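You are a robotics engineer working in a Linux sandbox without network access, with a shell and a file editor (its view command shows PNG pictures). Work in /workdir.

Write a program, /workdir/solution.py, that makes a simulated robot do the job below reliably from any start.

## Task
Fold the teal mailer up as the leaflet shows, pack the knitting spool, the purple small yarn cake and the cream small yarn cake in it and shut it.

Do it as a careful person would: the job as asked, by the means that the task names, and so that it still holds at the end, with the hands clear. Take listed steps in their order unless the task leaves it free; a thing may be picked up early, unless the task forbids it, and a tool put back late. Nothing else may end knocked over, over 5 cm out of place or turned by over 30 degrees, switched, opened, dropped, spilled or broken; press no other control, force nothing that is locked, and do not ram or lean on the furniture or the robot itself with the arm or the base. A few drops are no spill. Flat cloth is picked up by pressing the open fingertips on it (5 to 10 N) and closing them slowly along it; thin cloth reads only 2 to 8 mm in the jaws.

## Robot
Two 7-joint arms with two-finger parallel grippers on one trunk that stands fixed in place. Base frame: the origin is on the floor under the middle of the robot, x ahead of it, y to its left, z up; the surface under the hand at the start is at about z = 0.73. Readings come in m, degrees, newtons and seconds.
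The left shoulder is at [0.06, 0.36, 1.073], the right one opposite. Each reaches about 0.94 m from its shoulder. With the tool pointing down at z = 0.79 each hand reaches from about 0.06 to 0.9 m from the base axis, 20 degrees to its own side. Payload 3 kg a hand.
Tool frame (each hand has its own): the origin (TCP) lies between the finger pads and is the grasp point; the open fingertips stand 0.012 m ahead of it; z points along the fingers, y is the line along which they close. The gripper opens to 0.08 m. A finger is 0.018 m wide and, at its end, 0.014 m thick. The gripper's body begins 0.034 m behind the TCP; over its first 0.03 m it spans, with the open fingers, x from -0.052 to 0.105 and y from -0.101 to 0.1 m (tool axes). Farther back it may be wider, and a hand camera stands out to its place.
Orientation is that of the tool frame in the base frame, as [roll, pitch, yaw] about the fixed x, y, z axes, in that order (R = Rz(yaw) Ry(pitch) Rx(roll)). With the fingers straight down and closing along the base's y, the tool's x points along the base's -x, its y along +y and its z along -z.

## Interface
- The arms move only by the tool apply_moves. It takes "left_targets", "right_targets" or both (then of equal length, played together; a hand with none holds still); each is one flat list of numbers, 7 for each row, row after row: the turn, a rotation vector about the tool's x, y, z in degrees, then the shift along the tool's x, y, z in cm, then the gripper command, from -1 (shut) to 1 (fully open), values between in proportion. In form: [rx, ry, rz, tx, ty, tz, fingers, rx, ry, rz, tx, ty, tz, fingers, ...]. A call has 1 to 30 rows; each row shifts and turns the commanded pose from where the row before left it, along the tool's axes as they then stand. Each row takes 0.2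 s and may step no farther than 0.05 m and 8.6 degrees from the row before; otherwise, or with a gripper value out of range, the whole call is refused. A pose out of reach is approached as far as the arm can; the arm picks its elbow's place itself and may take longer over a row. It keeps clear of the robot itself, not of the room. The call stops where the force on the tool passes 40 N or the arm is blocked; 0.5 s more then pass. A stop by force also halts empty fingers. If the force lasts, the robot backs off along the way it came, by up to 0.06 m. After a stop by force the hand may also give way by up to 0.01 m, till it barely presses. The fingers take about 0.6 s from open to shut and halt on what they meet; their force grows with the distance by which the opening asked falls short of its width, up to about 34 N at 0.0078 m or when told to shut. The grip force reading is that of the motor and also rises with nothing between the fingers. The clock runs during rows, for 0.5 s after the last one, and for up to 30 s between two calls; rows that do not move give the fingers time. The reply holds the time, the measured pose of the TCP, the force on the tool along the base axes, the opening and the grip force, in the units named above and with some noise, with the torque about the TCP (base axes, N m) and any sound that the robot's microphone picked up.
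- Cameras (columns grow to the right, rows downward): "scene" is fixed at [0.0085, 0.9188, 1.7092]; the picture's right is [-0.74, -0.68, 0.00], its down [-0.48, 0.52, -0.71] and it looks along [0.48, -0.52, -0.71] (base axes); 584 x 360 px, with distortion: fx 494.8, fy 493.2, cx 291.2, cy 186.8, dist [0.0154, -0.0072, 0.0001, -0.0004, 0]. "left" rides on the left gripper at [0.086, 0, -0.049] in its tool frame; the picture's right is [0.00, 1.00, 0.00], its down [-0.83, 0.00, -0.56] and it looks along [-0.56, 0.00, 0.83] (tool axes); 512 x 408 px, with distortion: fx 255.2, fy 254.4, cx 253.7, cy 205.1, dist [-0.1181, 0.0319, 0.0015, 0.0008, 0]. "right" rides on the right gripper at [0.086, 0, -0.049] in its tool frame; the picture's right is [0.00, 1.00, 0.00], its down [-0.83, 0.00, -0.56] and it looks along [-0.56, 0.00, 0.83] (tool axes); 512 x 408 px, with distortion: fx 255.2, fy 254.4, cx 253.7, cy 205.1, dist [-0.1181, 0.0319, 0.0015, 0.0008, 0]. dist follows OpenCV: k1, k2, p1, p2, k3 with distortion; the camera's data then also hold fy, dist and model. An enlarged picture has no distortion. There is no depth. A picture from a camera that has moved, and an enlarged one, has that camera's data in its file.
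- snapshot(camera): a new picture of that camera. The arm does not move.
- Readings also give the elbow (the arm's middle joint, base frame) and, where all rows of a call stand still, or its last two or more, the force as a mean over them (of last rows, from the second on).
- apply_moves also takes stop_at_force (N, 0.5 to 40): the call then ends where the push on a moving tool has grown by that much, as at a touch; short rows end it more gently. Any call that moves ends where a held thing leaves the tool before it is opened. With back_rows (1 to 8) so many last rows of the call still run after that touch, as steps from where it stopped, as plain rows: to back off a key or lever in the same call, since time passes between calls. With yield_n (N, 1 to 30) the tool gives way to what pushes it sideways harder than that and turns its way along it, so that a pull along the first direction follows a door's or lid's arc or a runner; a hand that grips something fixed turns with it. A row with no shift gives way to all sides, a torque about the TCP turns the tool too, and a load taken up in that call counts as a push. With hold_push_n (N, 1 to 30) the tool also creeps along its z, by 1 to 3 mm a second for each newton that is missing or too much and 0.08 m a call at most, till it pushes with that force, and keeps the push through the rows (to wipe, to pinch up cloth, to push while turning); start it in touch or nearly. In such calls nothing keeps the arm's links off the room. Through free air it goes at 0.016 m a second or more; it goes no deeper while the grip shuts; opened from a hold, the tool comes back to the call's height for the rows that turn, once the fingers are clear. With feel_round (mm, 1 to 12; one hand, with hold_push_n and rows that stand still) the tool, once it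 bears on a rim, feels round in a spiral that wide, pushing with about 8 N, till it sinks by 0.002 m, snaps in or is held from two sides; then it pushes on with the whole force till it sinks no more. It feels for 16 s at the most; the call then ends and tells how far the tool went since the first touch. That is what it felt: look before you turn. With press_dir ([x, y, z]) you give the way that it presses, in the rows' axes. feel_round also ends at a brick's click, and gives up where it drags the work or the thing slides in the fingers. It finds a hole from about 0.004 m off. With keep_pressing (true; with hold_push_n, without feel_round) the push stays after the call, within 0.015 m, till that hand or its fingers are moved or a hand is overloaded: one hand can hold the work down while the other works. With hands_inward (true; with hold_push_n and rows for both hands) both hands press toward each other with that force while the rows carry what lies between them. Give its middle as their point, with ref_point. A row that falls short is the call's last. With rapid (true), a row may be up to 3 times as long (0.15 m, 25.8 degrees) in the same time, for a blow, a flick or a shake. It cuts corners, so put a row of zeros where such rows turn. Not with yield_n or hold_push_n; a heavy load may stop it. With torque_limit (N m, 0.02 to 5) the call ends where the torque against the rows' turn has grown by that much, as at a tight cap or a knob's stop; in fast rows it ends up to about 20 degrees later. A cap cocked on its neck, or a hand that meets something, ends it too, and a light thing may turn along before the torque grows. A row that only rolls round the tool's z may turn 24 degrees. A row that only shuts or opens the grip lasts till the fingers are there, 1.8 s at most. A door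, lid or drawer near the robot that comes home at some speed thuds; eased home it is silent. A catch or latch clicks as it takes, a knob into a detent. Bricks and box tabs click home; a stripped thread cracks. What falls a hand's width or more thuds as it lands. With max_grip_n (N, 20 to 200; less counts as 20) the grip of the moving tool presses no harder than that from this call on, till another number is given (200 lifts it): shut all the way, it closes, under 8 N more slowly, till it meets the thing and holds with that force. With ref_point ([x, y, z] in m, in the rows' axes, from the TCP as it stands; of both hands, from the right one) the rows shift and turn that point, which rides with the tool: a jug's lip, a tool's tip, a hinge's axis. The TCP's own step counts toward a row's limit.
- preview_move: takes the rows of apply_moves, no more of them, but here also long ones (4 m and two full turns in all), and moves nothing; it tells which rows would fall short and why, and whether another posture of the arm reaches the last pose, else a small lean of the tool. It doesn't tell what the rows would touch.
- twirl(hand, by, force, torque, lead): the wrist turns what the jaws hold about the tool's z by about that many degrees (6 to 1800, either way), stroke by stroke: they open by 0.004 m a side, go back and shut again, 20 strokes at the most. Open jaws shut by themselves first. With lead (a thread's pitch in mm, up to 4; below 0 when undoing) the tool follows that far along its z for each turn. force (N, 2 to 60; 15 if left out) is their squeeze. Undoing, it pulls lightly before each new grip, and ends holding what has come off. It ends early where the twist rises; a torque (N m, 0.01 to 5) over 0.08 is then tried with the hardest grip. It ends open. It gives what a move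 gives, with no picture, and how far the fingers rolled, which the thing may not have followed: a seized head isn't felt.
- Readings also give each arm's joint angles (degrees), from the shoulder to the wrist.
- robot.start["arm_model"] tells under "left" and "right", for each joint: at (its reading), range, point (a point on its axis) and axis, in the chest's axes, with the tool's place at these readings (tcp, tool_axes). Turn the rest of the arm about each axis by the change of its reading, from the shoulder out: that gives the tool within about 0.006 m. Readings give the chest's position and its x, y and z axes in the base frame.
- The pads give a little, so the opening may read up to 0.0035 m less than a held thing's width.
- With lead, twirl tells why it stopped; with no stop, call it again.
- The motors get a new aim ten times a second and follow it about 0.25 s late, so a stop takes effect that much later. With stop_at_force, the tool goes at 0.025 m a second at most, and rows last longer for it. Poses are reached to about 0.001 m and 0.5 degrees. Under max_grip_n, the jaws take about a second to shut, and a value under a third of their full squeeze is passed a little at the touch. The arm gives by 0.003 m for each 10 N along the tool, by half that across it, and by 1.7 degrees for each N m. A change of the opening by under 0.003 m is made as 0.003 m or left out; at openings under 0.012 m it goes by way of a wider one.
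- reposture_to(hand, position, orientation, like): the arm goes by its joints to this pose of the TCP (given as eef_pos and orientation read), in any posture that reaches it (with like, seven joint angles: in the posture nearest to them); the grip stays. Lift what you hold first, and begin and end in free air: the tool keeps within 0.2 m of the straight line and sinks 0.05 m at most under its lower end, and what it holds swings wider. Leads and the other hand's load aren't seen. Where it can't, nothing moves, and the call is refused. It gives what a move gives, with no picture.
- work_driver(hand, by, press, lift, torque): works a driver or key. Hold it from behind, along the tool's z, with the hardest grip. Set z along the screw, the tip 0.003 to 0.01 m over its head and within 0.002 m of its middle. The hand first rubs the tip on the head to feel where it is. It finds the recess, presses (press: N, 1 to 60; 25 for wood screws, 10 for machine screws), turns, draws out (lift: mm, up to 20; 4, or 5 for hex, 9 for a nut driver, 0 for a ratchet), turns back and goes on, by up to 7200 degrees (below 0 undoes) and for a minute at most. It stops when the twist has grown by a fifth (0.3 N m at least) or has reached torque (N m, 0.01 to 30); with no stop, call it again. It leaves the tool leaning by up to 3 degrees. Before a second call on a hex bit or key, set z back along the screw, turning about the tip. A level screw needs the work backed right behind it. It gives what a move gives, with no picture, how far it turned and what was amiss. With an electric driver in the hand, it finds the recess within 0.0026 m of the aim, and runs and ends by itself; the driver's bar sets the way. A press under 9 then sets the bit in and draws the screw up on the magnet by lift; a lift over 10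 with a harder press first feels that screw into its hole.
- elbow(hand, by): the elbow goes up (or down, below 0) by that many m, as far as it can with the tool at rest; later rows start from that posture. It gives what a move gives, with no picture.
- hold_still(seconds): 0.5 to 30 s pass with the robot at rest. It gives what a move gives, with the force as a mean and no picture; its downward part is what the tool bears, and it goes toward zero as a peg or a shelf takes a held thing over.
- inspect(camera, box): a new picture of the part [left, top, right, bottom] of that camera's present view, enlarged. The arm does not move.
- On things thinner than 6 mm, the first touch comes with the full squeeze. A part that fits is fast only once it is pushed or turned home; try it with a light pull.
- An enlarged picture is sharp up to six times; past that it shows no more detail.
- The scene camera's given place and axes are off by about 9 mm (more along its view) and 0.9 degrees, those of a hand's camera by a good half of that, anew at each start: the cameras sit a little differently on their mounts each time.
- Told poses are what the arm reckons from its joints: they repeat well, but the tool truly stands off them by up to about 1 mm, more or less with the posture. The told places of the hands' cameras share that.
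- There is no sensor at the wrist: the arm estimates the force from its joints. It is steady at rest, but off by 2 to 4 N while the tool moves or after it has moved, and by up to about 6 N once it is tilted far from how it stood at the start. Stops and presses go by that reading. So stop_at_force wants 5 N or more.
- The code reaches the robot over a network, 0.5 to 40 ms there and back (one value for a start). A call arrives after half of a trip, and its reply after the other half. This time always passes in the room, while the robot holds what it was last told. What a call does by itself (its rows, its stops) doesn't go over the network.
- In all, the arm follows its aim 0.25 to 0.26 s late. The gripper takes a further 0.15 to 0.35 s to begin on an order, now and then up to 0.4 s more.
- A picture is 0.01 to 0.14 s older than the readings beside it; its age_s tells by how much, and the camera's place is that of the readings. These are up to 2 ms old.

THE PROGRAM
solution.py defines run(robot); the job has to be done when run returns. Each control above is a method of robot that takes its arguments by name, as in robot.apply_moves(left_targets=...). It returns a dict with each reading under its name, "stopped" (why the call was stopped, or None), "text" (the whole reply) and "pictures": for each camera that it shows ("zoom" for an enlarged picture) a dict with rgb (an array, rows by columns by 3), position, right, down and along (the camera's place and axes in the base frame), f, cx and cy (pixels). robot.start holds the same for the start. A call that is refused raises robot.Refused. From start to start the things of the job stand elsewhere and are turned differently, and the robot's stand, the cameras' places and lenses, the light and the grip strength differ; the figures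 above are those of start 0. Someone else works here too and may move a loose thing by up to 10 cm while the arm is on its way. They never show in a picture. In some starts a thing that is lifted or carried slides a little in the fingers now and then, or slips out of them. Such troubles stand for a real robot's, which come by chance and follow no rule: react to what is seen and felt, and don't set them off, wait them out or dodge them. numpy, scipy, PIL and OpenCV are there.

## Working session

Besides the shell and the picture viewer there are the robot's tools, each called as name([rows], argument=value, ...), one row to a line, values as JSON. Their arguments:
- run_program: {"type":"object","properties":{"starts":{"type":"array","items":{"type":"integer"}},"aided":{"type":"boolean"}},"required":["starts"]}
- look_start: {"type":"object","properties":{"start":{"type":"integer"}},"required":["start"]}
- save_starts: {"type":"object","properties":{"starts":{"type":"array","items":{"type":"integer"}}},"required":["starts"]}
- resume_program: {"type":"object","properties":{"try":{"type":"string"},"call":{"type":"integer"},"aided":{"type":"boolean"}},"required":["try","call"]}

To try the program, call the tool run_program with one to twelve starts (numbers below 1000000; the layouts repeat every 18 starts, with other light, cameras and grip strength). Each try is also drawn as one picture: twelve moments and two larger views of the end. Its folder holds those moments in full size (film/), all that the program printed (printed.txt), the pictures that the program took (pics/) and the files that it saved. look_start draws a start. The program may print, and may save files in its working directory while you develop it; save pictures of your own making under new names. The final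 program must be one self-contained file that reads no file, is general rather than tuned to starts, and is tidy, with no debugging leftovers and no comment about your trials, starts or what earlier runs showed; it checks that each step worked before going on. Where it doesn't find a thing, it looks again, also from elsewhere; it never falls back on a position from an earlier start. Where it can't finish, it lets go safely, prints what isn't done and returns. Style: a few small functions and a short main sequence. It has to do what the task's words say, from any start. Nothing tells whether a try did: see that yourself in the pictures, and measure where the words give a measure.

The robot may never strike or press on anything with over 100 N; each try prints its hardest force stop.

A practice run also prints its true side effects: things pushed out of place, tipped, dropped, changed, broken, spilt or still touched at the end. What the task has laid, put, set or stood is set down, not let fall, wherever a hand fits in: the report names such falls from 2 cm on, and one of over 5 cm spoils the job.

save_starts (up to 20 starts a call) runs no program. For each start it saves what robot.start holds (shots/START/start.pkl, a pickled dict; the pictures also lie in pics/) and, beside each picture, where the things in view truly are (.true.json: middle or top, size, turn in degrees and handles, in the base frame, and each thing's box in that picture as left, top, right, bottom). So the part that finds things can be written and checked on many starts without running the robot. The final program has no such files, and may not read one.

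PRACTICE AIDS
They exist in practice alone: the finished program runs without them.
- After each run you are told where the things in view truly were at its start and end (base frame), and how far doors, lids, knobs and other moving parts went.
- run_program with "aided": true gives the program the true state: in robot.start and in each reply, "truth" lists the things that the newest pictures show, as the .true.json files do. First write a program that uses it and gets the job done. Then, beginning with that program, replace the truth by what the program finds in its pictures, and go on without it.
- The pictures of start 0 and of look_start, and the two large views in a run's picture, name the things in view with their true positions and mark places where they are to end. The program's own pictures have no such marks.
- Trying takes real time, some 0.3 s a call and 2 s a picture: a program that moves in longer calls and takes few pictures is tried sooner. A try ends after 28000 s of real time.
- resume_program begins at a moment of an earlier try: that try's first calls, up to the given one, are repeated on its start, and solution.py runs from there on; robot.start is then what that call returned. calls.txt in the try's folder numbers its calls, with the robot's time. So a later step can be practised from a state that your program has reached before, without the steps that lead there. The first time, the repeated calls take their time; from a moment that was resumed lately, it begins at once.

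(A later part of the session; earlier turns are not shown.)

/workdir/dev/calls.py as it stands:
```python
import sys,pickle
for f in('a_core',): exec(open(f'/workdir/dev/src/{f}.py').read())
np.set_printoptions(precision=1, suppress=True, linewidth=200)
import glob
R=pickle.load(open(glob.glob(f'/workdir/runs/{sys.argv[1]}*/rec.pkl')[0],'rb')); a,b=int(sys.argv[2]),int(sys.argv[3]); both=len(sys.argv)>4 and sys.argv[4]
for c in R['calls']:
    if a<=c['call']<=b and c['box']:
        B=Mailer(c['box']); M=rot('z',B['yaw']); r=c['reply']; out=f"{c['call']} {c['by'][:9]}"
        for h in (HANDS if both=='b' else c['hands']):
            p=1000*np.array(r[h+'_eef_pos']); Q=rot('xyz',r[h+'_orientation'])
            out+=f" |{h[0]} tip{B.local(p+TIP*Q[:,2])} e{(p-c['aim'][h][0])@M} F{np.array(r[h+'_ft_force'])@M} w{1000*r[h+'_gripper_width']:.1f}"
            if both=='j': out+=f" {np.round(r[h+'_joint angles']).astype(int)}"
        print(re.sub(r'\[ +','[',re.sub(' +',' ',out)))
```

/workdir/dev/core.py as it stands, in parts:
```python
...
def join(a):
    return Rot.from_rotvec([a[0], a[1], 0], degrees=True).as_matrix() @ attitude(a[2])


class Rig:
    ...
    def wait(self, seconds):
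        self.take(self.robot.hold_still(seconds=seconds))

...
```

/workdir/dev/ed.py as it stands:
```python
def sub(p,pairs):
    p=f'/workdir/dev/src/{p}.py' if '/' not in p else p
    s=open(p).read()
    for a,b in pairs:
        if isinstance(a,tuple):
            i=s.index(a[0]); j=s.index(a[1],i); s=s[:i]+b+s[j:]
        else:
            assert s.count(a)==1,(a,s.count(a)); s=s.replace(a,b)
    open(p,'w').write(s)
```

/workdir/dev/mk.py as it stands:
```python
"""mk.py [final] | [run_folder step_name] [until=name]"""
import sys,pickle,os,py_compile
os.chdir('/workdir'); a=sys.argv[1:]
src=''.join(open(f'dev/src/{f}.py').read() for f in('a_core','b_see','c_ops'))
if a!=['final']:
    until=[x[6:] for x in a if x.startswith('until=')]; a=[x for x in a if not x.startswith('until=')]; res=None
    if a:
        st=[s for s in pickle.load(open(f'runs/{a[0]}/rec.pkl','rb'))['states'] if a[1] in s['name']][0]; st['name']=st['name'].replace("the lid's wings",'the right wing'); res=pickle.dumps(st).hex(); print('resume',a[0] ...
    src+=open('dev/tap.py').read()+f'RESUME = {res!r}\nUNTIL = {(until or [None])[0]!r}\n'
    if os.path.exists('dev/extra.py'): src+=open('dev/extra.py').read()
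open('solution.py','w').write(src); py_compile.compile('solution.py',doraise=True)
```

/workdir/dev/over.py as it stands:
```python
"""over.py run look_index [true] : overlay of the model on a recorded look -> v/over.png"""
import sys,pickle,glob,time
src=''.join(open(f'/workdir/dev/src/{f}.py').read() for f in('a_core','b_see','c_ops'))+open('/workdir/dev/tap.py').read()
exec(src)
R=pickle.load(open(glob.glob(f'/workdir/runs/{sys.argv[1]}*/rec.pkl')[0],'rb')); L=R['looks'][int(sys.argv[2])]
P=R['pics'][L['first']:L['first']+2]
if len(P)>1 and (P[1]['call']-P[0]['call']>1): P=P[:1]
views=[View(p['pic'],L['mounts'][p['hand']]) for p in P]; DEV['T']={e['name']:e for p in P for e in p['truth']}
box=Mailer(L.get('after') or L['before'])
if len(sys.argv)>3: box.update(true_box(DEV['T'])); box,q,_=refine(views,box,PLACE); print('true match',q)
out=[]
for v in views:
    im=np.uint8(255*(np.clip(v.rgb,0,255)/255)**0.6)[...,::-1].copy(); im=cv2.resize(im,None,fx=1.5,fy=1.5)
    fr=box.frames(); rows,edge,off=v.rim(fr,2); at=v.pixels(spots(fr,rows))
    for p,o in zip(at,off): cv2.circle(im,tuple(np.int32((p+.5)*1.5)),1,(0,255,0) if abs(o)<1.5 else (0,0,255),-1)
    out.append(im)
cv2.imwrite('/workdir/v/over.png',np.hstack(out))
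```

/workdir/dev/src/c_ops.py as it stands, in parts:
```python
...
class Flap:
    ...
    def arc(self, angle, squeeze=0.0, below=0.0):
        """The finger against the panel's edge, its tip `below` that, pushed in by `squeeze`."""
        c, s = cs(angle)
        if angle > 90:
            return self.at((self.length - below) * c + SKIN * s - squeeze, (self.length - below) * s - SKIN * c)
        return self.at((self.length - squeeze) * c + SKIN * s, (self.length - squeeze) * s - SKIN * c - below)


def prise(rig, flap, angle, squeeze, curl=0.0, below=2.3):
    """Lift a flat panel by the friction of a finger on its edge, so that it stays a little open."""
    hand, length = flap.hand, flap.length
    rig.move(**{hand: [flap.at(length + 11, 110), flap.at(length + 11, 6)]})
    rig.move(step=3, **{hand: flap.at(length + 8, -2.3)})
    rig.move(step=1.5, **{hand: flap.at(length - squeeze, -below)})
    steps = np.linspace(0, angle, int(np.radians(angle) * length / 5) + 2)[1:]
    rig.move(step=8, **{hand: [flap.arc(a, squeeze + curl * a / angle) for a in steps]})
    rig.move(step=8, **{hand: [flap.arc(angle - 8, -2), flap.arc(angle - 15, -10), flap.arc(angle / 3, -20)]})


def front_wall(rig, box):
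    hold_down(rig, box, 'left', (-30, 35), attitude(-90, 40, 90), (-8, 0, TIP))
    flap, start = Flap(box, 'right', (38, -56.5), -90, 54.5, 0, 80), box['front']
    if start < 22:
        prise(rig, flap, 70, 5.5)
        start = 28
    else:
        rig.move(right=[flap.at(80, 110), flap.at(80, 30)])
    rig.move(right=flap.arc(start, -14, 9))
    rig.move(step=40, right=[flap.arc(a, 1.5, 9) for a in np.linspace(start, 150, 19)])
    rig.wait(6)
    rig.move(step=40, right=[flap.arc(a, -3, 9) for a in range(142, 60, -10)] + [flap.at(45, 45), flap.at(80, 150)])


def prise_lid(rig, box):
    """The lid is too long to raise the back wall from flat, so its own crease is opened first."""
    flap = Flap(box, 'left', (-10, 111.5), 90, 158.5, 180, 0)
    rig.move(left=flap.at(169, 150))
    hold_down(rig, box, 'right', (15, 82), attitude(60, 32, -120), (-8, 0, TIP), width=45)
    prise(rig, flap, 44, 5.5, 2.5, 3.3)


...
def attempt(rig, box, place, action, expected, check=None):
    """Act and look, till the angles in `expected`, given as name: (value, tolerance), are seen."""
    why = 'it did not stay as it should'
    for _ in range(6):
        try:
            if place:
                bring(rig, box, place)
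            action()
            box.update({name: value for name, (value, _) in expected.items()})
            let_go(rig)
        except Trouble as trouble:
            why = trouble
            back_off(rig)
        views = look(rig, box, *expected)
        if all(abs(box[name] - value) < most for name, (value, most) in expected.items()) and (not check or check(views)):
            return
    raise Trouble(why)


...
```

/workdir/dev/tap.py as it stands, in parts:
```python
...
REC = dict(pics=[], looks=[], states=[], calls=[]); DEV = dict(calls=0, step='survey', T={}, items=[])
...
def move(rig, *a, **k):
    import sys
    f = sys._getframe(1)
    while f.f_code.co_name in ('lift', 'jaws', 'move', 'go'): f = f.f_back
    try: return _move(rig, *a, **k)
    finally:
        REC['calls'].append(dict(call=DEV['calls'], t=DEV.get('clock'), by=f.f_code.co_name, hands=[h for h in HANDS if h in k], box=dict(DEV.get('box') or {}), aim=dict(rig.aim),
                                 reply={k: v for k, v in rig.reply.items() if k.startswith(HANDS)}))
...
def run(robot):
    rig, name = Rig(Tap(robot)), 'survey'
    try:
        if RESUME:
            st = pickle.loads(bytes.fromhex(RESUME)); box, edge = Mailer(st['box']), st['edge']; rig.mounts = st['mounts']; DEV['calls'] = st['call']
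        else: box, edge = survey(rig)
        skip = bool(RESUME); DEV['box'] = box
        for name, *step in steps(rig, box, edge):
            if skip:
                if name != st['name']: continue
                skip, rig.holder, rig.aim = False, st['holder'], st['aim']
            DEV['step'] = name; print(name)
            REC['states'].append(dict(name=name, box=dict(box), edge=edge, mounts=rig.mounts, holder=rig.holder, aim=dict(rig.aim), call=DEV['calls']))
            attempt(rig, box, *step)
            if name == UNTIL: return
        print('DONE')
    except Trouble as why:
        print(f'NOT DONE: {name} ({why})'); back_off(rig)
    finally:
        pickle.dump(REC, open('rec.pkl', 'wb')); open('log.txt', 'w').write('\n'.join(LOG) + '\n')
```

resume_program(try="092_start60", call=101, aided=true)

```text
start 60: the program ran to its end; ended at 165 s after 51 calls; force stops 0; side effects: kit box is still touched; kit box front is still touched; picture: runs/093_start60/film.png
truly, at the start (base frame, m): teal mailer middle [0.561, 0.161, 0.731], turned -106.0 degrees; knitting spool middle [0.691, -0.181, 0.751], turned 119.0 degrees; teal mailer inside top [0.564, 0.16, 0.733], turned -106.0 degrees; small yarn cake middle [0.614, -0.211, 0.753], turned -61.0 degrees; small yarn cake middle [0.551, -0.274, 0.753], turned -21.0 degrees; teal mailer front wall middle [0.48, 0.185, 0.731], turned to 0.0 degrees (shut 90.0, open 0.0); teal mailer right front ear middle [0.449, 0.074, 0.731], turned to -0.0 degrees (shut 90.0, open 0.0); teal mailer left front ear middle [0.513, 0.294, 0.731], turned to -0.0 degrees (shut 90.0, open 0.0); teal mailer right outer wall middle [0.527, 0.045, 0.731], turned to -0.0 degrees (shut 90.0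, open 0.0); teal mailer left outer wall middle [0.595, 0.277, 0.731], turned to -0.0 degrees (shut 90.0, open 0.0); teal mailer back wall middle [0.641, 0.137, 0.731], turned to -0.0 degrees (shut 90.0, open 0.0); wooden tray middle [0.62, -0.222, 0.737], turned 119.0 degrees; teal mailer right wall top middle [0.518, 0.015, 0.731], turned to 0.0 degrees (shut 90.0, open 0.0); teal mailer left wall top middle [0.603, 0.307, 0.731], turned to 0.0 degrees (shut 90.0, open 0.0); teal mailer right back ear middle [0.608, 0.028, 0.731], turned to 0.0 degrees (shut 90.0, open 0.0); teal mailer left back ear middle [0.672, 0.248, 0.731], turned to 0.0 degrees (shut 90.0, open 0.0)
truly, at the end (base frame, m): teal mailer middle [0.488, 0.176, 0.731], turned -49.0 degrees; knitting spool middle [0.691, -0.181, 0.751], turned 119.0 degrees; teal mailer inside top [0.491, 0.178, 0.733], turned -49.0 degrees; small yarn cake middle [0.614, -0.211, 0.753], turned -61.0 degrees; teal mailer front wall middle [0.462, 0.153, 0.748], turned to 142.8 degrees (shut 90.0, open 0.0); teal mailer back wall middle [0.552, 0.231, 0.732], turned to 0.0 degrees (shut 90.0, open 0.0); teal mailer right front ear middle [0.532, 0.064, 0.753], turned to -15.9 degrees (shut 90.0, open 0.0); teal mailer left back ear middle [0.475, 0.317, 0.732], turned to 0.0 degrees (shut 90.0, open 0.0); teal mailer left outer wall middle [0.409, 0.267, 0.732], turned to 0.1 degrees (shut 90.0, open 0.0); teal mailer left front ear middle [0.383, 0.236, 0.753], turned to -15.9 degrees (shut 90.0, open 0.0); teal mailer right outer wall middle [0.567, 0.084, 0.732], turned to 0.1 degrees (shut 90.0, open 0.0); teal mailer left wall top middle [0.389, 0.291, 0.732], turned to -0.0 degrees (shut 90.0, open 0.0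); teal mailer lid middle [0.614, 0.285, 0.732], turned to -0.0 degrees (shut 90.0, open 0.0); teal mailer right wall top middle [0.587, 0.061, 0.732], turned to 0.0 degrees (shut 90.0, open 0.0); teal mailer left lid wing middle [0.548, 0.363, 0.732], turned to 0.0 degrees (shut 90.0, open 0.0); teal mailer right back ear middle [0.625, 0.143, 0.732], turned to 0.0 degrees (shut 90.0, open 0.0)
truly, parts that move: teal mailer front wall turns from 90 (shut) to 0 (open) degrees: 0 at the start, 0 to 142.8 on the way, 142.8 at the end; teal mailer right front ear turns from 90 (shut) to 0 (open) degrees: -0 at the start, -15.9 to -0 on the way, -15.9 at the end; teal mailer left front ear turns from 90 (shut) to 0 (open) degrees: -0 at the start, -15.9 to -0 on the way, -15.9 at the end; teal mailer right outer wall turns from 90 (shut) to 0 (open) degrees: -0 at the start, -0 to 0.4 on the way, 0.1 at the end; teal mailer left outer wall turns from 90 (shut) to 0 (open) degrees: -0 at the start, -0 to 0.4 on the way, 0.1 at the end; teal mailer back wall turns from 90 (shut) to 0 (open) degrees: -0 at the start, -0 to 2.3 on the way, 0 at the end; teal mailer right wall top turns from 90 (shut) to 0 (open) degrees: 0 at the start, 0 to 0 on the way, 0 at the end; teal mailer left wall top turns from 90 (shut) to 0 (open) degrees: 0 at the start, 0 to 0 on the way, -0 at the end
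```

```bash
cd /workdir; ls runs | tail -1; cat runs/093*/log.txt | cut -c1-400; python dev/calls.py 093 100 190 b | cut -c1-170
```

```text
093_start60

102 hold_down |l tip[-30.2 29.7 20.8] e[-0.2 0.9 -0.3] F[-0.3 -0.4 0.2] w80.1 |r tip[91.9 -66.4 247.2] e[-0.5 0.2 0.2] F[-2.1 -2. -1.9] w80.1
103 hold_down |l tip[-30. 29.3 13.5] e[-0. 0.4 0.4] F[0.1 -0.6 0. ] w80.1 |r tip[92.1 -66.6 247.1] e[-0.3 -0. 0.1] F[-2.3 -2.1 -1.7] w80.1
104 hold_down |l tip[-29.9 29.3 8.1] e[0. 0.5 4. ] F[-2.5 -2.9 12.2] w80.1 |r tip[92.1 -66.7 247.2] e[-0.3 -0.2 0.2] F[-2.2 -2.2 -2. ] w80.1
105 press |l tip[-29.9 29.3 8.1] e[0. 0.5 4.5] F[-2.8 -3.2 13.3] w80.1 |r tip[92.1 -66.7 247.2] e[-0.3 -0.2 0.2] F[-2.1 -2.1 -2.1] w80.1
106 press |l tip[-29.9 29.3 8.1] e[0. 0.5 6.3] F[-4.2 -4.4 19.4] w80.1 |r tip[92. -66.9 247.3] e[-0.4 -0.3 0.3] F[-2.1 -2.2 -2. ] w80.1
107 hold_down |l tip[-29.6 28.5 8. ] e[0.4 5.4 6.3] F[-1.7 6.1 16.2] w80.1 |r tip[92.1 -66.6 247.1] e[-0.3 -0. 0.1] F[-2.1 -2.1 -2. ] w80.1
108 exp |l tip[-29.4 28. 8. ] e[0.6 4.9 6.3] F[-1.5 4.5 17.6] w79.8 |r tip[37.7 -177.4 6.7] e[-0.3 -1.3 -0.6] F[-0.6 -0.8 0.6] w80.1
109 exp |l tip[-29.4 28. 8. ] e[0.6 4.9 6.3] F[-1.7 4.9 16. ] w79.8 |r tip[37.9 -173.4 -0.2] e[-0.2 -0.4 0.8] F[-2.2 -2.8 1.5] w79.8
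110 exp |l tip[-29.4 28. 8. ] e[0.5 4.9 6.3] F[-1.7 5. 16.3] w79.8 |r tip[38.2 -168.9 -0.3] e[0.2 -0.9 0.7] F[-3.6 -3.7 3.3] w79.8
111 exp |l tip[-29.4 28. 8. ] e[0.5 4.9 6.3] F[-1.7 5.2 16.4] w79.8 |r tip[38. -166.9 -0.3] e[0. -1.9 0.7] F[-2. -8.4 5. ] w79.1
112 exp |l tip[-29.4 28. 8. ] e[0.5 4.9 6.3] F[-1.5 5.1 16.1] w79.8 |r tip[38.2 -166.8 -0.3] e[0.1 -2.8 0.7] F[-3.4 -9.6 5.4] w79.1
113 exp |l tip[-29.4 28. 8. ] e[0.5 4.9 6.3] F[-1.5 5. 16.2] w79.8 |r tip[38. -166.4 -0.3] e[-0. -3.4 0.7] F[-1.8 -12.7 6.6] w78.8
114 exp |l tip[-29.4 28.1 8. ] e[0.6 4.9 6.3] F[-1.5 5.4 15.8] w79.8 |r tip[38.4 -165.9 -0.2] e[0.3 -3.9 0.8] F[-1.5 -15.4 7.9] w78.4
115 exp |l tip[-29.4 28.1 8. ] e[0.6 4.9 6.3] F[-1.4 5.6 15.9] w79.8 |r tip[38.4 -165.8 -0.1] e[0.3 -4.8 0.9] F[-1.4 -16.3 7.8] w78.0
116 exp |l tip[-29.4 28.2 8. ] e[0.6 5.1 6.3] F[-1.8 5.8 15.2] w80.1 |r tip[38.4 -165.4 -0.2] e[0.4 -5.4 0.8] F[-1.3 -18.2 8.8] w78.0
117 exp |l tip[-29.6 28.4 8. ] e[0.4 5.3 6.3] F[-2.8 5.1 15.8] w80.1 |r tip[38.8 -163.2 -0.3] e[0.8 -3.7 0.7] F[-0.5 -12.3 6.6] w78.8
118 exp |l tip[-29.5 28.5 8. ] e[0.4 5.4 6.3] F[-2.9 5.4 15.8] w80.1 |r tip[39.4 -163.2 2.4] e[1.4 -3.7 -1.9] F[-0.2 -7.8 -1. ] w79.1
119 exp |l tip[-29.5 28.5 8. ] e[0.4 5.4 6.3] F[-2.8 5.3 15.7] w80.1 |r tip[39.4 -162.5 6.4] e[1.3 -3.4 -2.1] F[0.7 -9.3 -2.1] w78.8
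120 exp |l tip[-29.5 28.6 8.1] e[0.4 5.5 6.4] F[-2.8 5.1 16.2] w80.1 |r tip[39.2 -161.9 10.3] e[1.2 -3.6 -2.4] F[1.6 -9.1 -3.9] w78.8
121 exp |l tip[-29.5 28.7 8.4] e[0.5 5.6 6.7] F[-2.8 5.1 16.8] w80.1 |r tip[39.5 -161.6 14.2] e[1.4 -4.5 -2.6] F[1.9 -9.3 -3. ] w78.8
122 exp |l tip[-29.5 28.7 8.7] e[0.5 5.6 7. ] F[-2.8 5.3 17.4] w80.1 |r tip[39.9 -160.2 17.7] e[1.8 -4.6 -3.1] F[2.7 -12.3 -2.8] w78.8
123 exp |l tip[-29.5 29. 8.9] e[0.4 5.9 7.2] F[-3.1 6. 17.7] w80.1 |r tip[40.1 -158.9 21.1] e[2. -5.1 -3.6] F[3.2 -13.5 -2.8] w78.4
124 exp |l tip[-29.4 29.1 8.2] e[0.5 5.9 6.5] F[-2.1 6.1 15.2] w80.1 |r tip[40.1 -155.5 26.5] e[2. -4. -1.8] F[3.5 -12.5 -2.2] w78.8
125 exp |l tip[-29.3 29. 7.9] e[0.6 5.9 6.2] F[-2.2 6.1 15.4] w80.1 |r tip[40.1 -153.2 30.1] e[2. -4.2 -1.7] F[3.8 -11.3 -1.8] w78.8
126 exp |l tip[-29.3 29. 7.9] e[0.6 5.9 6.2] F[-2.3 6. 15.3] w80.1 |r tip[40.1 -149.7 34.7] e[2. -3.6 -0.3] F[3.8 -13.9 0. ] w78.8
127 exp |l tip[-29.3 29. 7.9] e[0.6 5.9 6.2] F[-2.1 6.3 15.1] w80.1 |r tip[39.7 -146.5 37.9] e[1.6 -3.5 -0.1] F[4.7 -14. 2.1] w78.8
128 exp |l tip[-29.3 29. 7.9] e[0.6 5.9 6.2] F[-2.2 6.3 15.3] w80.1 |r tip[39.8 -143.3 41. ] e[1.8 -3.7 0.3] F[4.3 -14.4 4.2] w78.8
129 exp |l tip[-29.4 29. 7.9] e[0.6 5.9 6.2] F[-2.1 6. 15.4] w80.1 |r tip[39.7 -139.2 44.3] e[1.7 -3.1 1.2] F[4.7 -12.3 5.8] w78.8
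130 exp |l tip[-29.4 29. 7.9] e[0.6 5.9 6.2] F[-2.2 6. 15.5] w80.1 |r tip[39.5 -133.7 47.3] e[1.4 -1.5 2.1] F[4.6 -11.1 6.6] w78.8
131 exp |l tip[-29.4 28.9 7.9] e[0.5 5.8 6.2] F[-2.1 6.1 15.4] w80.1 |r tip[39.5 -130. 49.4] e[1.4 -1.6 2.5] F[3.6 -11.4 8. ] w78.8
132 exp |l tip[-29.2 28.2 8.1] e[0.8 5. 6.4] F[-1.8 5.1 15.5] w79.8 |r tip[38.1 -180.4 29.5] e[0.1 -0.9 -0.1] F[0.7 -1.5 0.2] w80.1
133 exp |l tip[-29.2 28.2 8.1] e[0.8 5. 6.4] F[-2. 4.8 16.8] w79.8 |r tip[38.1 -172.5 22.9] e[0. -1. -0.4] F[-0.2 -3.4 0.9] w80.1
134 exp |l tip[-29.2 28. 8.1] e[0.8 4.9 6.4] F[-1.8 4.4 16.9] w79.8 |r tip[38.3 -158.7 15.9] e[0.3 -0.8 -0.1] F[-1. -4.1 -0.2] w80.1
135 exp |l tip[-29.1 28. 8.1] e[0.8 4.9 6.4] F[-2. 5.1 15.3] w79.8 |r tip[37.6 -156. 20.9] e[-0.4 -1.2 -0.6] F[-1. -4.7 -2. ] w79.8
136 exp |l tip[-29.1 28. 8.1] e[0.8 4.9 6.4] F[-1.9 4.7 15.7] w79.8 |r tip[37.8 -151.8 25.9] e[-0.2 -0.8 -0.6] F[-1.6 -5.5 -1.3] w79.8
137 exp |l tip[-29.1 28. 8.1] e[0.8 4.9 6.4] F[-1.8 4.7 15.5] w79.8 |r tip[37.7 -148.2 30.5] e[-0.3 -1.5 -0.5] F[-3.8 -4.9 -1.2] w79.8
138 exp |l tip[-29.1 28. 8.1] e[0.8 4.9 6.4] F[-1.6 4.8 15.5] w79.8 |r tip[37.4 -143.2 34.6] e[-0.6 -1.3 -0.4] F[-3.3 -5.9 -0.7] w79.4
139 exp |l tip[-29.1 28. 8.1] e[0.8 4.9 6.4] F[-1.8 4.7 15.8] w79.8 |r tip[37.5 -138.3 38.3] e[-0.6 -1.7 -0.1] F[-2. -6.5 -0.2] w79.4
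140 exp |l tip[-29.1 27.9 8.1] e[0.9 4.8 6.4] F[-1.8 4.7 15.7] w79.8 |r tip[37.3 -133.3 41.3] e[-0.7 -2.3 0.1] F[-2.8 -7.5 1.2] w79.4
141 exp |l tip[-29.1 27.9 8.1] e[0.9 4.8 6.4] F[-1.8 4.7 15.8] w79.8 |r tip[37.4 -126.5 43.7] e[-0.6 -1.5 0.4] F[-0. -7.1 3.2] w79.4
142 exp |l tip[-29.1 27.9 8.1] e[0.9 4.8 6.4] F[-1.8 4.9 15.4] w79.8 |r tip[37.5 -120.5 45.5] e[-0.5 -1.6 0.9] F[-0.3 -6.3 1.2] w79.4
143 exp |l tip[-29.1 27.9 8.1] e[0.9 4.8 6.4] F[-1.9 4.7 15.4] w79.8 |r tip[37.3 -113.7 46.4] e[-0.8 -1. 1.1] F[-0.5 -5.7 2.2] w79.4
144 exp |l tip[-29.1 27.9 8.1] e[0.9 4.8 6.4] F[-1.7 4.8 15.7] w79.8 |r tip[37.4 -107.3 46.9] e[-0.7 -1.6 0.2] F[-2. -5.1 -1.4] w79.4
145 exp |l tip[-29.1 27.9 8.1] e[0.9 4.8 6.4] F[-1.9 4.7 15.6] w79.8 |r tip[37. -101.7 46.2] e[-1. -1.3 0.2] F[-0.7 -5.9 -1.1] w79.4
146 exp |l tip[-29.1 27.9 8.1] e[0.9 4.8 6.4] F[-1.7 4.5 15.6] w79.8 |r tip[36.9 -96.6 45.1] e[-1.2 -1.5 0.4] F[-0.8 -6. 1.5] w79.4
147 exp |l tip[-29.1 27.9 8.1] e[0.9 4.8 6.4] F[-1.7 4.5 16. ] w79.8 |r tip[36.6 -91.4 43.3] e[-1.4 -1.3 0.6] F[-1.8 -6.4 2.3] w79.4
148 exp |l tip[-29.1 27.9 8.1] e[0.9 4.8 6.4] F[-1.6 4.6 16.2] w79.8 |r tip[36.9 -86.6 41.1] e[-1.1 -1.2 0.9] F[-1.6 -6.6 2.1] w79.4
149 exp |l tip[-29.1 27.9 8.1] e[0.9 4.8 6.4] F[-1.8 4.7 15.4] w79.8 |r tip[36.8 -81.6 38. ] e[-1.2 -0.7 0.8] F[-2.4 -5.9 3.5] w79.8
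150 exp |l tip[-29.1 27.9 8.1] e[0.9 4.8 6.4] F[-1.7 4.7 16.1] w79.8 |r tip[36.9 -77.4 34.5] e[-1.1 -0.6 0.9] F[-2.2 -6.6 4.1] w79.4
151 exp |l tip[-29.1 27.9 8.1] e[0.9 4.8 6.4] F[-1.6 4.8 15.5] w79.8 |r tip[36.8 -75.3 32. ] e[-1.2 -2. 2.4] F[-2.4 -8.3 6.8] w79.4
152 exp |l tip[-29.1 27.9 8.1] e[0.9 4.8 6.4] F[-1.3 5.1 14.9] w79.8 |r tip[36.7 -72. 28.8] e[-1.3 -1.9 3.6] F[-1.5 -13.6 9.5] w78.8
```

```bash
cd /workdir; cat > /tmp/e4.py <<'E'
exec(open('dev/ed.py').read())
sub('dev/src/c_ops.py',[
("def prise(rig, flap, angle, squeeze, curl=0.0, below=2.3):\n    \"\"\"Lift a flat panel by the friction of a finger on its edge, so that it stays a little open.\"\"\"\n    hand, length = flap.hand, flap.length\n",
 "def prise(rig, flap, angle, curl, below):\n    \"\"\"Lift a flat panel by the friction of a finger on its edge, so that it stays a little open.\n\n    The arm yields up or down as it pushes; `below` makes up for that, so that the fingertip just skims the table.\"\"\"\n    hand, length, squeeze = flap.hand, flap.length, 5.5\n"),
("prise(rig, flap, 44, 5.5, 2.5, 3.3)","prise(rig, flap, 44, 2.5, 3.3)"),
("prise(rig, flap, 70, 5.5)","prise(rig, flap, 70, 0, 0.9)"),
("""    rig.move(step=40, right=[flap.arc(a, 1.5, 9) for a in np.linspace(start, 150, 19)])
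    rig.wait(6)""","""    rig.move(step=40, right=[flap.arc(a, 1.5, 9) for a in np.linspace(start, 132, 16)])
    rig.move(step=1, right=[flap.arc(a, 1.5, 9) for a in (138, 144, 149)])
    rig.wait(6)"""),
("    for _ in range(6):\n        try:\n            if place:","    for _ in range(10):\n        try:\n            if place:"),
])
sub('dev/tap.py',[("pickle.dump(REC, open('rec.pkl', 'wb')); open('log.txt', 'w').write('\\n'.join(LOG) + '\\n')",
"pickle.dump(REC.pop('pics'), open('pics.pkl', 'wb')); pickle.dump(REC, open('rec.pkl', 'wb')); open('log.txt', 'w').write('\\n'.join(LOG) + '\\n')")])
E
python /tmp/e4.py; grep -n "pics" dev/over.py dev/atlook.py | head; python dev/mk.py "until=the lid's crease"
```

```text
dev/over.py:6:P=R['pics'][L['first']:L['first']+2]
dev/atlook.py:3:run=glob.glob(f'/workdir/runs/{sys.argv[1]}*')[0]; R=pickle.load(open(run+'/rec.pkl','rb')); L=R['looks'][int(sys.argv[2])]; call=R['pics'][L['last']-1]['call']
```

run_program(starts=[57,60,86,50,55], aided=true)

```text
start 57: the program ran to its end; ended at 224 s after 161 calls; force stops 1, the hardest at 40 N; side effects: none; picture: runs/094_start57/film.png
truly, at the start (base frame, m): teal mailer middle [0.569, 0.21, 0.731], turned -124.0 degrees; knitting spool middle [0.581, -0.121, 0.751], turned -161.0 degrees; teal mailer inside top [0.572, 0.208, 0.733], turned -124.0 degrees; small yarn cake middle [0.597, -0.202, 0.753], turned 19.0 degrees; small yarn cake middle [0.647, -0.275, 0.753], turned 59.0 degrees; wooden tray middle [0.609, -0.198, 0.737], turned -161.0 degrees; teal mailer front wall middle [0.5, 0.257, 0.731], turned to 0.0 degrees (shut 90.0, open 0.0); teal mailer left outer wall middle [0.636, 0.311, 0.731], turned to -0.0 degrees (shut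 90.0, open 0.0); teal mailer back wall middle [0.639, 0.164, 0.731], turned to -0.0 degrees (shut 90.0, open 0.0); teal mailer left front ear middle [0.564, 0.352, 0.731], turned to -0.0 degrees (shut 90.0, open 0.0); teal mailer left wall top middle [0.653, 0.337, 0.731], turned to 0.0 degrees (shut 90.0, open 0.0); teal mailer left back ear middle [0.702, 0.26, 0.731], turned to 0.0 degrees (shut 90.0, open 0.0); teal mailer right outer wall middle [0.502, 0.11, 0.731], turned to -0.0 degrees (shut 90.0, open 0.0); teal mailer right front ear middle [0.437, 0.161, 0.731], turned to -0.0 degrees (shut 90.0, open 0.0); teal mailer left inner wall middle [0.67, 0.362, 0.731], turned to 0.0 degrees (shut 90.0, open 0.0); teal mailer right back ear middle [0.574, 0.069, 0.731], turned to 0.0 degrees (shut 90.0, open 0.0)
truly, at the end (base frame, m): teal mailer middle [0.483, 0.172, 0.732], turned -49.0 degrees; knitting spool middle [0.581, -0.121, 0.751], turned -161.0 degrees; teal mailer inside top [0.486, 0.174, 0.733], turned -49.0 degrees; small yarn cake middle [0.597, -0.202, 0.753], turned 19.0 degrees; small yarn cake middle [0.647, -0.275, 0.753], turned 59.0 degrees; teal mailer right front ear middle [0.512, 0.044, 0.757], turned to -10.3 degrees (shut 90.0, open 0.0); teal mailer front wall middle [0.44, 0.133, 0.759], turned to 85.5 degrees (shut 90.0, open 0.0); teal mailer left lid wing middle [0.54, 0.358, 0.745], turned to 0.0 degrees (shut 90.0, open 0.0); teal mailer left back ear middle [0.47, 0.312, 0.732], turned to 0.1 degrees (shut 90.0, open 0.0); teal mailer right outer wall middle [0.564, 0.081, 0.732], turned to 0.0 degrees (shut 90.0, open 0.0); teal mailer right wall top middle [0.584, 0.058, 0.732], turned to -0.0 degrees (shut 90.0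, open 0.0); teal mailer left outer wall middle [0.403, 0.262, 0.732], turned to 0.0 degrees (shut 90.0, open 0.0); teal mailer lid middle [0.607, 0.281, 0.745], turned to 14.1 degrees (shut 90.0, open 0.0); teal mailer left wall top middle [0.383, 0.285, 0.732], turned to -0.0 degrees (shut 90.0, open 0.0); teal mailer left inner wall middle [0.363, 0.308, 0.732], turned to -0.0 degrees (shut 90.0, open 0.0); teal mailer right inner wall middle [0.604, 0.035, 0.732], turned to -0.0 degrees (shut 90.0, open 0.0)
truly, parts that move: teal mailer front wall turns from 90 (shut) to 0 (open) degrees: 0 at the start, 0 to 145.1 on the way, 85.5 at the end; teal mailer left outer wall turns from 90 (shut) to 0 (open) degrees: -0 at the start, -0 to 0.1 on the way, 0 at the end; teal mailer back wall turns from 90 (shut) to 0 (open) degrees: -0 at the start, -0 to 0.1 on the way, -0 at the end; teal mailer left front ear turns from 90 (shut) to 0 (open) degrees: -0 at the start, -24.6 to -0 on the way, -10.3 at the end; teal mailer left wall top turns from 90 (shut) to 0 (open) degrees: 0 at the start, 0 to 0 on the way, -0 at the end; teal mailer left back ear turns from 90 (shut) to 0 (open) degrees: 0 at the start, 0 to 0.1 on the way, 0.1 at the end; teal mailer right outer wall turns from 90 (shut) to 0 (open) degrees: -0 at the start, -0 to 0.1 on the way, 0 at the end; teal mailer right front ear turns from 90 (shut) to 0 (open) degrees: -0 at the start, -24.6 to -0 on the way, -10.3 at the end

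start 60: the program ran to its end; ended at 189 s after 132 calls; force stops 0; side effects: none; picture: runs/094_start60/film.png
truly, at the start (base frame, m): teal mailer middle [0.561, 0.161, 0.731], turned -106.0 degrees; knitting spool middle [0.691, -0.181, 0.751], turned 119.0 degrees; teal mailer inside top [0.564, 0.16, 0.733], turned -106.0 degrees; small yarn cake middle [0.614, -0.211, 0.753], turned -61.0 degrees; small yarn cake middle [0.551, -0.274, 0.753], turned -21.0 degrees; teal mailer front wall middle [0.48, 0.185, 0.731], turned to 0.0 degrees (shut 90.0, open 0.0); teal mailer right front ear middle [0.449, 0.074, 0.731], turned to -0.0 degrees (shut 90.0, open 0.0); teal mailer left front ear middle [0.513, 0.294, 0.731], turned to -0.0 degrees (shut 90.0, open 0.0); teal mailer right outer wall middle [0.527, 0.045, 0.731], turned to -0.0 degrees (shut 90.0, open 0.0); teal mailer left outer wall middle [0.595, 0.277, 0.731], turned to -0.0 degrees (shut 90.0, open 0.0); teal mailer back wall middle [0.641, 0.137, 0.731], turned to -0.0 degrees (shut 90.0, open 0.0); wooden tray middle [0.62, -0.222, 0.737], turned 119.0 degrees; teal mailer right wall top middle [0.518, 0.015, 0.731], turned to 0.0 degrees (shut 90.0, open 0.0); teal mailer left wall top middle [0.603, 0.307, 0.731], turned to 0.0 degrees (shut 90.0, open 0.0); teal mailer right back ear middle [0.608, 0.028, 0.731], turned to 0.0 degrees (shut 90.0, open 0.0); teal mailer left back ear middle [0.672, 0.248, 0.731], turned to 0.0 degrees (shut 90.0, open 0.0)
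truly, at the end (base frame, m): teal mailer middle [0.486, 0.175, 0.732], turned -48.0 degrees; knitting spool middle [0.691, -0.181, 0.751], turned 119.0 degrees; teal mailer inside top [0.489, 0.178, 0.733], turned -48.0 degrees; small yarn cake middle [0.614, -0.211, 0.753], turned -61.0 degrees; small yarn cake middle [0.551, -0.274, 0.753], turned -21.0 degrees; teal mailer right front ear middle [0.517, 0.048, 0.757], turned to -9.4 degrees (shut 90.0, open 0.0); teal mailer front wall middle [0.442, 0.135, 0.759], turned to 85.1 degrees (shut 90.0, open 0.0); teal mailer left lid wing middle [0.539, 0.363, 0.745], turned to 0.0 degrees (shut 90.0, open 0.0); teal mailer left back ear middle [0.469, 0.316, 0.732], turned to 0.1 degrees (shut 90.0, open 0.0); teal mailer right outer wall middle [0.568, 0.086, 0.732], turned to 0.1 degrees (shut 90.0, open 0.0); teal mailer right wall top middle [0.588, 0.063, 0.732], turned to 0.0 degrees (shut 90.0, open 0.0); teal mailer lid middle [0.607, 0.287, 0.745], turned to 13.9 degrees (shut 90.0, open 0.0); teal mailer left outer wall middle [0.404, 0.264, 0.732], turned to 0.1 degrees (shut 90.0, open 0.0); teal mailer left wall top middle [0.383, 0.287, 0.732], turned to -0.0 degrees (shut 90.0, open 0.0); teal mailer back wall middle [0.548, 0.232, 0.731], turned to -0.0 degrees (shut 90.0, open 0.0); teal mailer left inner wall middle [0.363, 0.31, 0.732], turned to -0.0 degrees (shut 90.0, open 0.0)
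truly, parts that move: teal mailer front wall turns from 90 (shut) to 0 (open) degrees: 0 at the start, 0 to 144.5 on the way, 85.1 at the end; teal mailer right front ear turns from 90 (shut) to 0 (open) degrees: -0 at the start, -22.9 to -0 on the way, -9.4 at the end; teal mailer left front ear turns from 90 (shut) to 0 (open) degrees: -0 at the start, -22.9 to -0 on the way, -9.4 at the end; teal mailer right outer wall turns from 90 (shut) to 0 (open) degrees: -0 at the start, -0 to 0.4 on the way, 0.1 at the end; teal mailer left outer wall turns from 90 (shut) to 0 (open) degrees: -0 at the start, -0 to 0.3 on the way, 0.1 at the end; teal mailer back wall turns from 90 (shut) to 0 (open) degrees: -0 at the start, -0 to 0.1 on the way, -0 at the end; teal mailer right wall top turns from 90 (shut) to 0 (open) degrees: 0 at the start, 0 to 0 on the way, 0 at the end; teal mailer left wall top turns from 90 (shut) to 0 (open) degrees: 0 at the start, 0 to 0 on the way, -0 at the end

start 86: the program ran to its end; ended at 223 s after 161 calls; force stops 1, the hardest at 40 N; side effects: none; picture: runs/094_start86/film.png
truly, at the start (base frame, m): teal mailer middle [0.519, 0.135, 0.731], turned -122.0 degrees; knitting spool middle [0.612, -0.196, 0.751], turned -76.0 degrees; teal mailer inside top [0.522, 0.133, 0.733], turned -122.0 degrees; small yarn cake middle [0.695, -0.186, 0.753], turned 104.0 degrees; small yarn cake middle [0.771, -0.142, 0.753], turned 144.0 degrees; wooden tray middle [0.692, -0.175, 0.737], turned -76.0 degrees; teal mailer left inner wall middle [0.616, 0.289, 0.731], turned to 0.0 degrees (shut 90.0, open 0.0); teal mailer left wall top middle [0.6, 0.263, 0.731], turned to 0.0 degrees (shut 90.0, open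 0.0); teal mailer left outer wall middle [0.583, 0.237, 0.731], turned to -0.0 degrees (shut 90.0, open 0.0); teal mailer left back ear middle [0.65, 0.188, 0.731], turned to 0.0 degrees (shut 90.0, open 0.0); teal mailer left front ear middle [0.51, 0.276, 0.731], turned to -0.0 degrees (shut 90.0, open 0.0); teal mailer right lid wing middle [0.605, -0.041, 0.731], turned to 0.0 degrees (shut 90.0, open 0.0); teal mailer left lid wing middle [0.715, 0.132, 0.731], turned to 0.0 degrees (shut 90.0, open 0.0); teal mailer right back ear middle [0.527, -0.006, 0.731], turned to 0.0 degrees (shut 90.0, open 0.0); teal mailer back wall middle [0.59, 0.09, 0.731], turned to -0.0 degrees (shut 90.0, open 0.0); teal mailer front wall middle [0.448, 0.18, 0.731], turned to 0.0 degrees (shut 90.0, open 0.0)
truly, at the end (base frame, m): teal mailer middle [0.489, 0.175, 0.732], turned -49.0 degrees; knitting spool middle [0.612, -0.196, 0.751], turned -76.0 degrees; teal mailer inside top [0.492, 0.177, 0.733], turned -49.0 degrees; small yarn cake middle [0.695, -0.186, 0.753], turned 104.0 degrees; small yarn cake middle [0.771, -0.142, 0.753], turned 144.0 degrees; teal mailer right front ear middle [0.518, 0.047, 0.757], turned to -9.2 degrees (shut 90.0, open 0.0); teal mailer front wall middle [0.445, 0.136, 0.759], turned to 85.1 degrees (shut 90.0, open 0.0); teal mailer left lid wing middle [0.546, 0.361, 0.745], turned to 0.0 degrees (shut 90.0, open 0.0); teal mailer left back ear middle [0.475, 0.315, 0.732], turned to 0.1 degrees (shut 90.0, open 0.0); teal mailer right outer wall middle [0.569, 0.084, 0.732], turned to 0.1 degrees (shut 90.0, open 0.0); teal mailer right wall top middle [0.589, 0.061, 0.732], turned to 0.0 degrees (shut 90.0, open 0.0); teal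 mailer left outer wall middle [0.409, 0.265, 0.732], turned to 0.1 degrees (shut 90.0, open 0.0); teal mailer lid middle [0.612, 0.284, 0.745], turned to 14.0 degrees (shut 90.0, open 0.0); teal mailer left wall top middle [0.388, 0.288, 0.732], turned to 0.0 degrees (shut 90.0, open 0.0); teal mailer left inner wall middle [0.368, 0.311, 0.732], turned to 0.0 degrees (shut 90.0, open 0.0); teal mailer right inner wall middle [0.609, 0.038, 0.732], turned to 0.0 degrees (shut 90.0, open 0.0)
truly, parts that move: teal mailer left inner wall turns from 90 (shut) to 0 (open) degrees: 0 at the start, 0 to 0 on the way, 0 at the end; teal mailer left wall top turns from 90 (shut) to 0 (open) degrees: 0 at the start, 0 to 0 on the way, 0 at the end; teal mailer left outer wall turns from 90 (shut) to 0 (open) degrees: -0 at the start, -0 to 0.4 on the way, 0.1 at the end; teal mailer left back ear turns from 90 (shut) to 0 (open) degrees: 0 at the start, 0 to 0.1 on the way, 0.1 at the end; teal mailer left front ear turns from 90 (shut) to 0 (open) degrees: -0 at the start, -22.7 to -0 on the way, -9.2 at the end; teal mailer right lid wing turns from 90 (shut) to 0 (open) degrees: 0 at the start, 0 to 0 on the way, 0 at the end; teal mailer left lid wing turns from 90 (shut) to 0 (open) degrees: 0 at the start, 0 to 0 on the way, 0 at the end; teal mailer right back ear turns from 90 (shut) to 0 (open) degrees: 0 at the start, 0 to 0.1 on the way, 0.1 at the end

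start 50: the program ran to its end; ended at 226 s after 162 calls; force stops 0; side effects: none; picture: runs/094_start50/film.png
truly, at the start (base frame, m): teal mailer middle [0.519, 0.135, 0.731], turned -122.0 degrees; knitting spool middle [0.612, -0.196, 0.751], turned -76.0 degrees; teal mailer inside top [0.522, 0.133, 0.733], turned -122.0 degrees; small yarn cake middle [0.695, -0.186, 0.753], turned 104.0 degrees; small yarn cake middle [0.771, -0.142, 0.753], turned 144.0 degrees; teal mailer left inner wall middle [0.616, 0.289, 0.731], turned to 0.0 degrees (shut 90.0, open 0.0); teal mailer left wall top middle [0.6, 0.263, 0.731], turned to 0.0 degrees (shut 90.0, open 0.0); teal mailer left outer wall middle [0.583, 0.237, 0.731], turned to -0.0 degrees (shut 90.0, open 0.0); teal mailer left back ear middle [0.65, 0.188, 0.731], turned to 0.0 degrees (shut 90.0, open 0.0); teal mailer left front ear middle [0.51, 0.276, 0.731], turned to -0.0 degrees (shut 90.0, open 0.0); teal mailer left lid wing middle [0.715, 0.132, 0.731], turned to 0.0 degrees (shut 90.0, open 0.0); wooden tray middle [0.692, -0.175, 0.737], turned -76.0 degrees; teal mailer back wall middle [0.59, 0.09, 0.731], turned to -0.0 degrees (shut 90.0, open 0.0); teal mailer right lid wing middle [0.605, -0.041, 0.731], turned to 0.0 degrees (shut 90.0, open 0.0); teal mailer front wall middle [0.448, 0.18, 0.731], turned to 0.0 degrees (shut 90.0, open 0.0); teal mailer right back ear middle [0.527, -0.006, 0.731], turned to 0.0 degrees (shut 90.0, open 0.0)
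truly, at the end (base frame, m): teal mailer middle [0.49, 0.174, 0.732], turned -49.0 degrees; knitting spool middle [0.612, -0.196, 0.751], turned -76.0 degrees; teal mailer inside top [0.493, 0.177, 0.733], turned -49.0 degrees; small yarn cake middle [0.695, -0.186, 0.753], turned 104.0 degrees; small yarn cake middle [0.771, -0.142, 0.753], turned 144.0 degrees; teal mailer right front ear middle [0.518, 0.047, 0.757], turned to -8.3 degrees (shut 90.0, open 0.0); teal mailer front wall middle [0.446, 0.136, 0.759], turned to 84.8 degrees (shut 90.0, open 0.0); teal mailer left lid wing middle [0.549, 0.36, 0.745], turned to 0.1 degrees (shut 90.0, open 0.0); teal mailer left back ear middle [0.478, 0.315, 0.732], turned to 0.1 degrees (shut 90.0, open 0.0); teal mailer right outer wall middle [0.57, 0.083, 0.732], turned to 0.1 degrees (shut 90.0, open 0.0); teal mailer right wall top middle [0.59, 0.06, 0.732], turned to -0.0 degrees (shut 90.0, open 0.0); teal mailer left outer wall middle [0.411, 0.266, 0.732], turned to 0.1 degrees (shut 90.0, open 0.0); teal mailer lid middle [0.615, 0.282, 0.745], turned to 13.9 degrees (shut 90.0, open 0.0); teal mailer left wall top middle [0.391, 0.289, 0.732], turned to 0.0 degrees (shut 90.0, open 0.0); teal mailer left inner wall middle [0.371, 0.312, 0.732], turned to -0.0 degrees (shut 90.0, open 0.0); teal mailer right inner wall middle [0.61, 0.037, 0.732], turned to -0.0 degrees (shut 90.0, open 0.0)
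truly, parts that move: teal mailer left inner wall turns from 90 (shut) to 0 (open) degrees: 0 at the start, 0 to 0 on the way, -0 at the end; teal mailer left wall top turns from 90 (shut) to 0 (open) degrees: 0 at the start, 0 to 0 on the way, 0 at the end; teal mailer left outer wall turns from 90 (shut) to 0 (open) degrees: -0 at the start, -0 to 0.5 on the way, 0.1 at the end; teal mailer left back ear turns from 90 (shut) to 0 (open) degrees: 0 at the start, 0 to 0.1 on the way, 0.1 at the end; teal mailer left front ear turns from 90 (shut) to 0 (open) degrees: -0 at the start, -21.4 to -0 on the way, -8.3 at the end; teal mailer left lid wing turns from 90 (shut) to 0 (open) degrees: 0 at the start, 0 to 0.1 on the way, 0.1 at the end; teal mailer back wall turns from 90 (shut) to 0 (open) degrees: -0 at the start, -0 to 0.1 on the way, -0 at the end; teal mailer right lid wing turns from 90 (shut) to 0 (open) degrees: 0 at the start, 0 to 0 on the way, 0 at the end

start 55: the program ran to its end; ended at 176 s after 123 calls; force stops 1, the hardest at 40 N; side effects: none; picture: runs/094_start55/film.png
truly, at the start (base frame, m): teal mailer middle [0.572, 0.075, 0.731], turned -30.0 degrees; knitting spool middle [0.545, -0.19, 0.751], turned -100.0 degrees; teal mailer inside top [0.574, 0.078, 0.733], turned -30.0 degrees; small yarn cake middle [0.624, -0.214, 0.753], turned 80.0 degrees; small yarn cake middle [0.711, -0.205, 0.753], turned 120.0 degrees; teal mailer left outer wall middle [0.467, 0.135, 0.731], turned to -0.0 degrees (shut 90.0, open 0.0); teal mailer left back ear middle [0.513, 0.204, 0.731], turned to 0.0 degrees (shut 90.0, open 0.0); teal mailer left wall top middle [0.44, 0.15, 0.731], turned to -0.0 degrees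 (shut 90.0, open 0.0); teal mailer back wall middle [0.614, 0.148, 0.731], turned to -0.0 degrees (shut 90.0, open 0.0); teal mailer left inner wall middle [0.414, 0.165, 0.731], turned to -0.0 degrees (shut 90.0, open 0.0); teal mailer left front ear middle [0.431, 0.06, 0.731], turned to -0.0 degrees (shut 90.0, open 0.0); teal mailer left lid wing middle [0.566, 0.271, 0.731], turned to 0.0 degrees (shut 90.0, open 0.0); wooden tray middle [0.626, -0.203, 0.737], turned -100.0 degrees; teal mailer front wall middle [0.53, 0.002, 0.731], turned to 0.0 degrees (shut 90.0, open 0.0); teal mailer lid middle [0.654, 0.219, 0.731], turned to -0.0 degrees (shut 90.0, open 0.0); teal mailer right back ear middle [0.712, 0.09, 0.731], turned to 0.0 degrees (shut 90.0, open 0.0)
truly, at the end (base frame, m): teal mailer middle [0.547, 0.179, 0.732], turned -50.0 degrees; knitting spool middle [0.545, -0.19, 0.751], turned -100.0 degrees; teal mailer inside top [0.55, 0.182, 0.733], turned -50.0 degrees; small yarn cake middle [0.624, -0.214, 0.753], turned 80.0 degrees; small yarn cake middle [0.711, -0.205, 0.753], turned 120.0 degrees; teal mailer right front ear middle [0.573, 0.051, 0.757], turned to -10.0 degrees (shut 90.0, open 0.0); teal mailer front wall middle [0.502, 0.141, 0.759], turned to 85.4 degrees (shut 90.0, open 0.0); teal mailer left lid wing middle [0.607, 0.365, 0.745], turned to 0.1 degrees (shut 90.0, open 0.0); teal mailer left back ear middle [0.536, 0.32, 0.732], turned to 0.1 degrees (shut 90.0, open 0.0); teal mailer right outer wall middle [0.625, 0.087, 0.732], turned to 0.4 degrees (shut 90.0, open 0.0); teal mailer right wall top middle [0.645, 0.064, 0.732], turned to 0.0 degrees (shut 90.0, open 0.0); teal mailer left outer wall middle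 [0.469, 0.271, 0.732], turned to 0.0 degrees (shut 90.0, open 0.0); teal mailer left wall top middle [0.449, 0.295, 0.732], turned to -0.0 degrees (shut 90.0, open 0.0); teal mailer lid middle [0.673, 0.286, 0.745], turned to 13.9 degrees (shut 90.0, open 0.0); teal mailer left inner wall middle [0.429, 0.318, 0.732], turned to -0.0 degrees (shut 90.0, open 0.0); teal mailer left front ear middle [0.425, 0.226, 0.757], turned to -10.0 degrees (shut 90.0, open 0.0)
truly, parts that move: teal mailer left outer wall turns from 90 (shut) to 0 (open) degrees: -0 at the start, -0 to 0.2 on the way, 0 at the end; teal mailer left back ear turns from 90 (shut) to 0 (open) degrees: 0 at the start, 0 to 0.1 on the way, 0.1 at the end; teal mailer left wall top turns from 90 (shut) to 0 (open) degrees: -0 at the start, -0 to -0 on the way, -0 at the end; teal mailer back wall turns from 90 (shut) to 0 (open) degrees: -0 at the start, -0 to 0.1 on the way, -0 at the end; teal mailer left inner wall turns from 90 (shut) to 0 (open) degrees: -0 at the start, -0 to -0 on the way, -0 at the end; teal mailer left front ear turns from 90 (shut) to 0 (open) degrees: -0 at the start, -24.1 to -0 on the way, -10 at the end; teal mailer left lid wing turns from 90 (shut) to 0 (open) degrees: 0 at the start, 0 to 0.1 on the way, 0.1 at the end; teal mailer front wall turns from 90 (shut) to 0 (open) degrees: 0 at the start, 0 to 145 on the way, 85.4 at the end
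```

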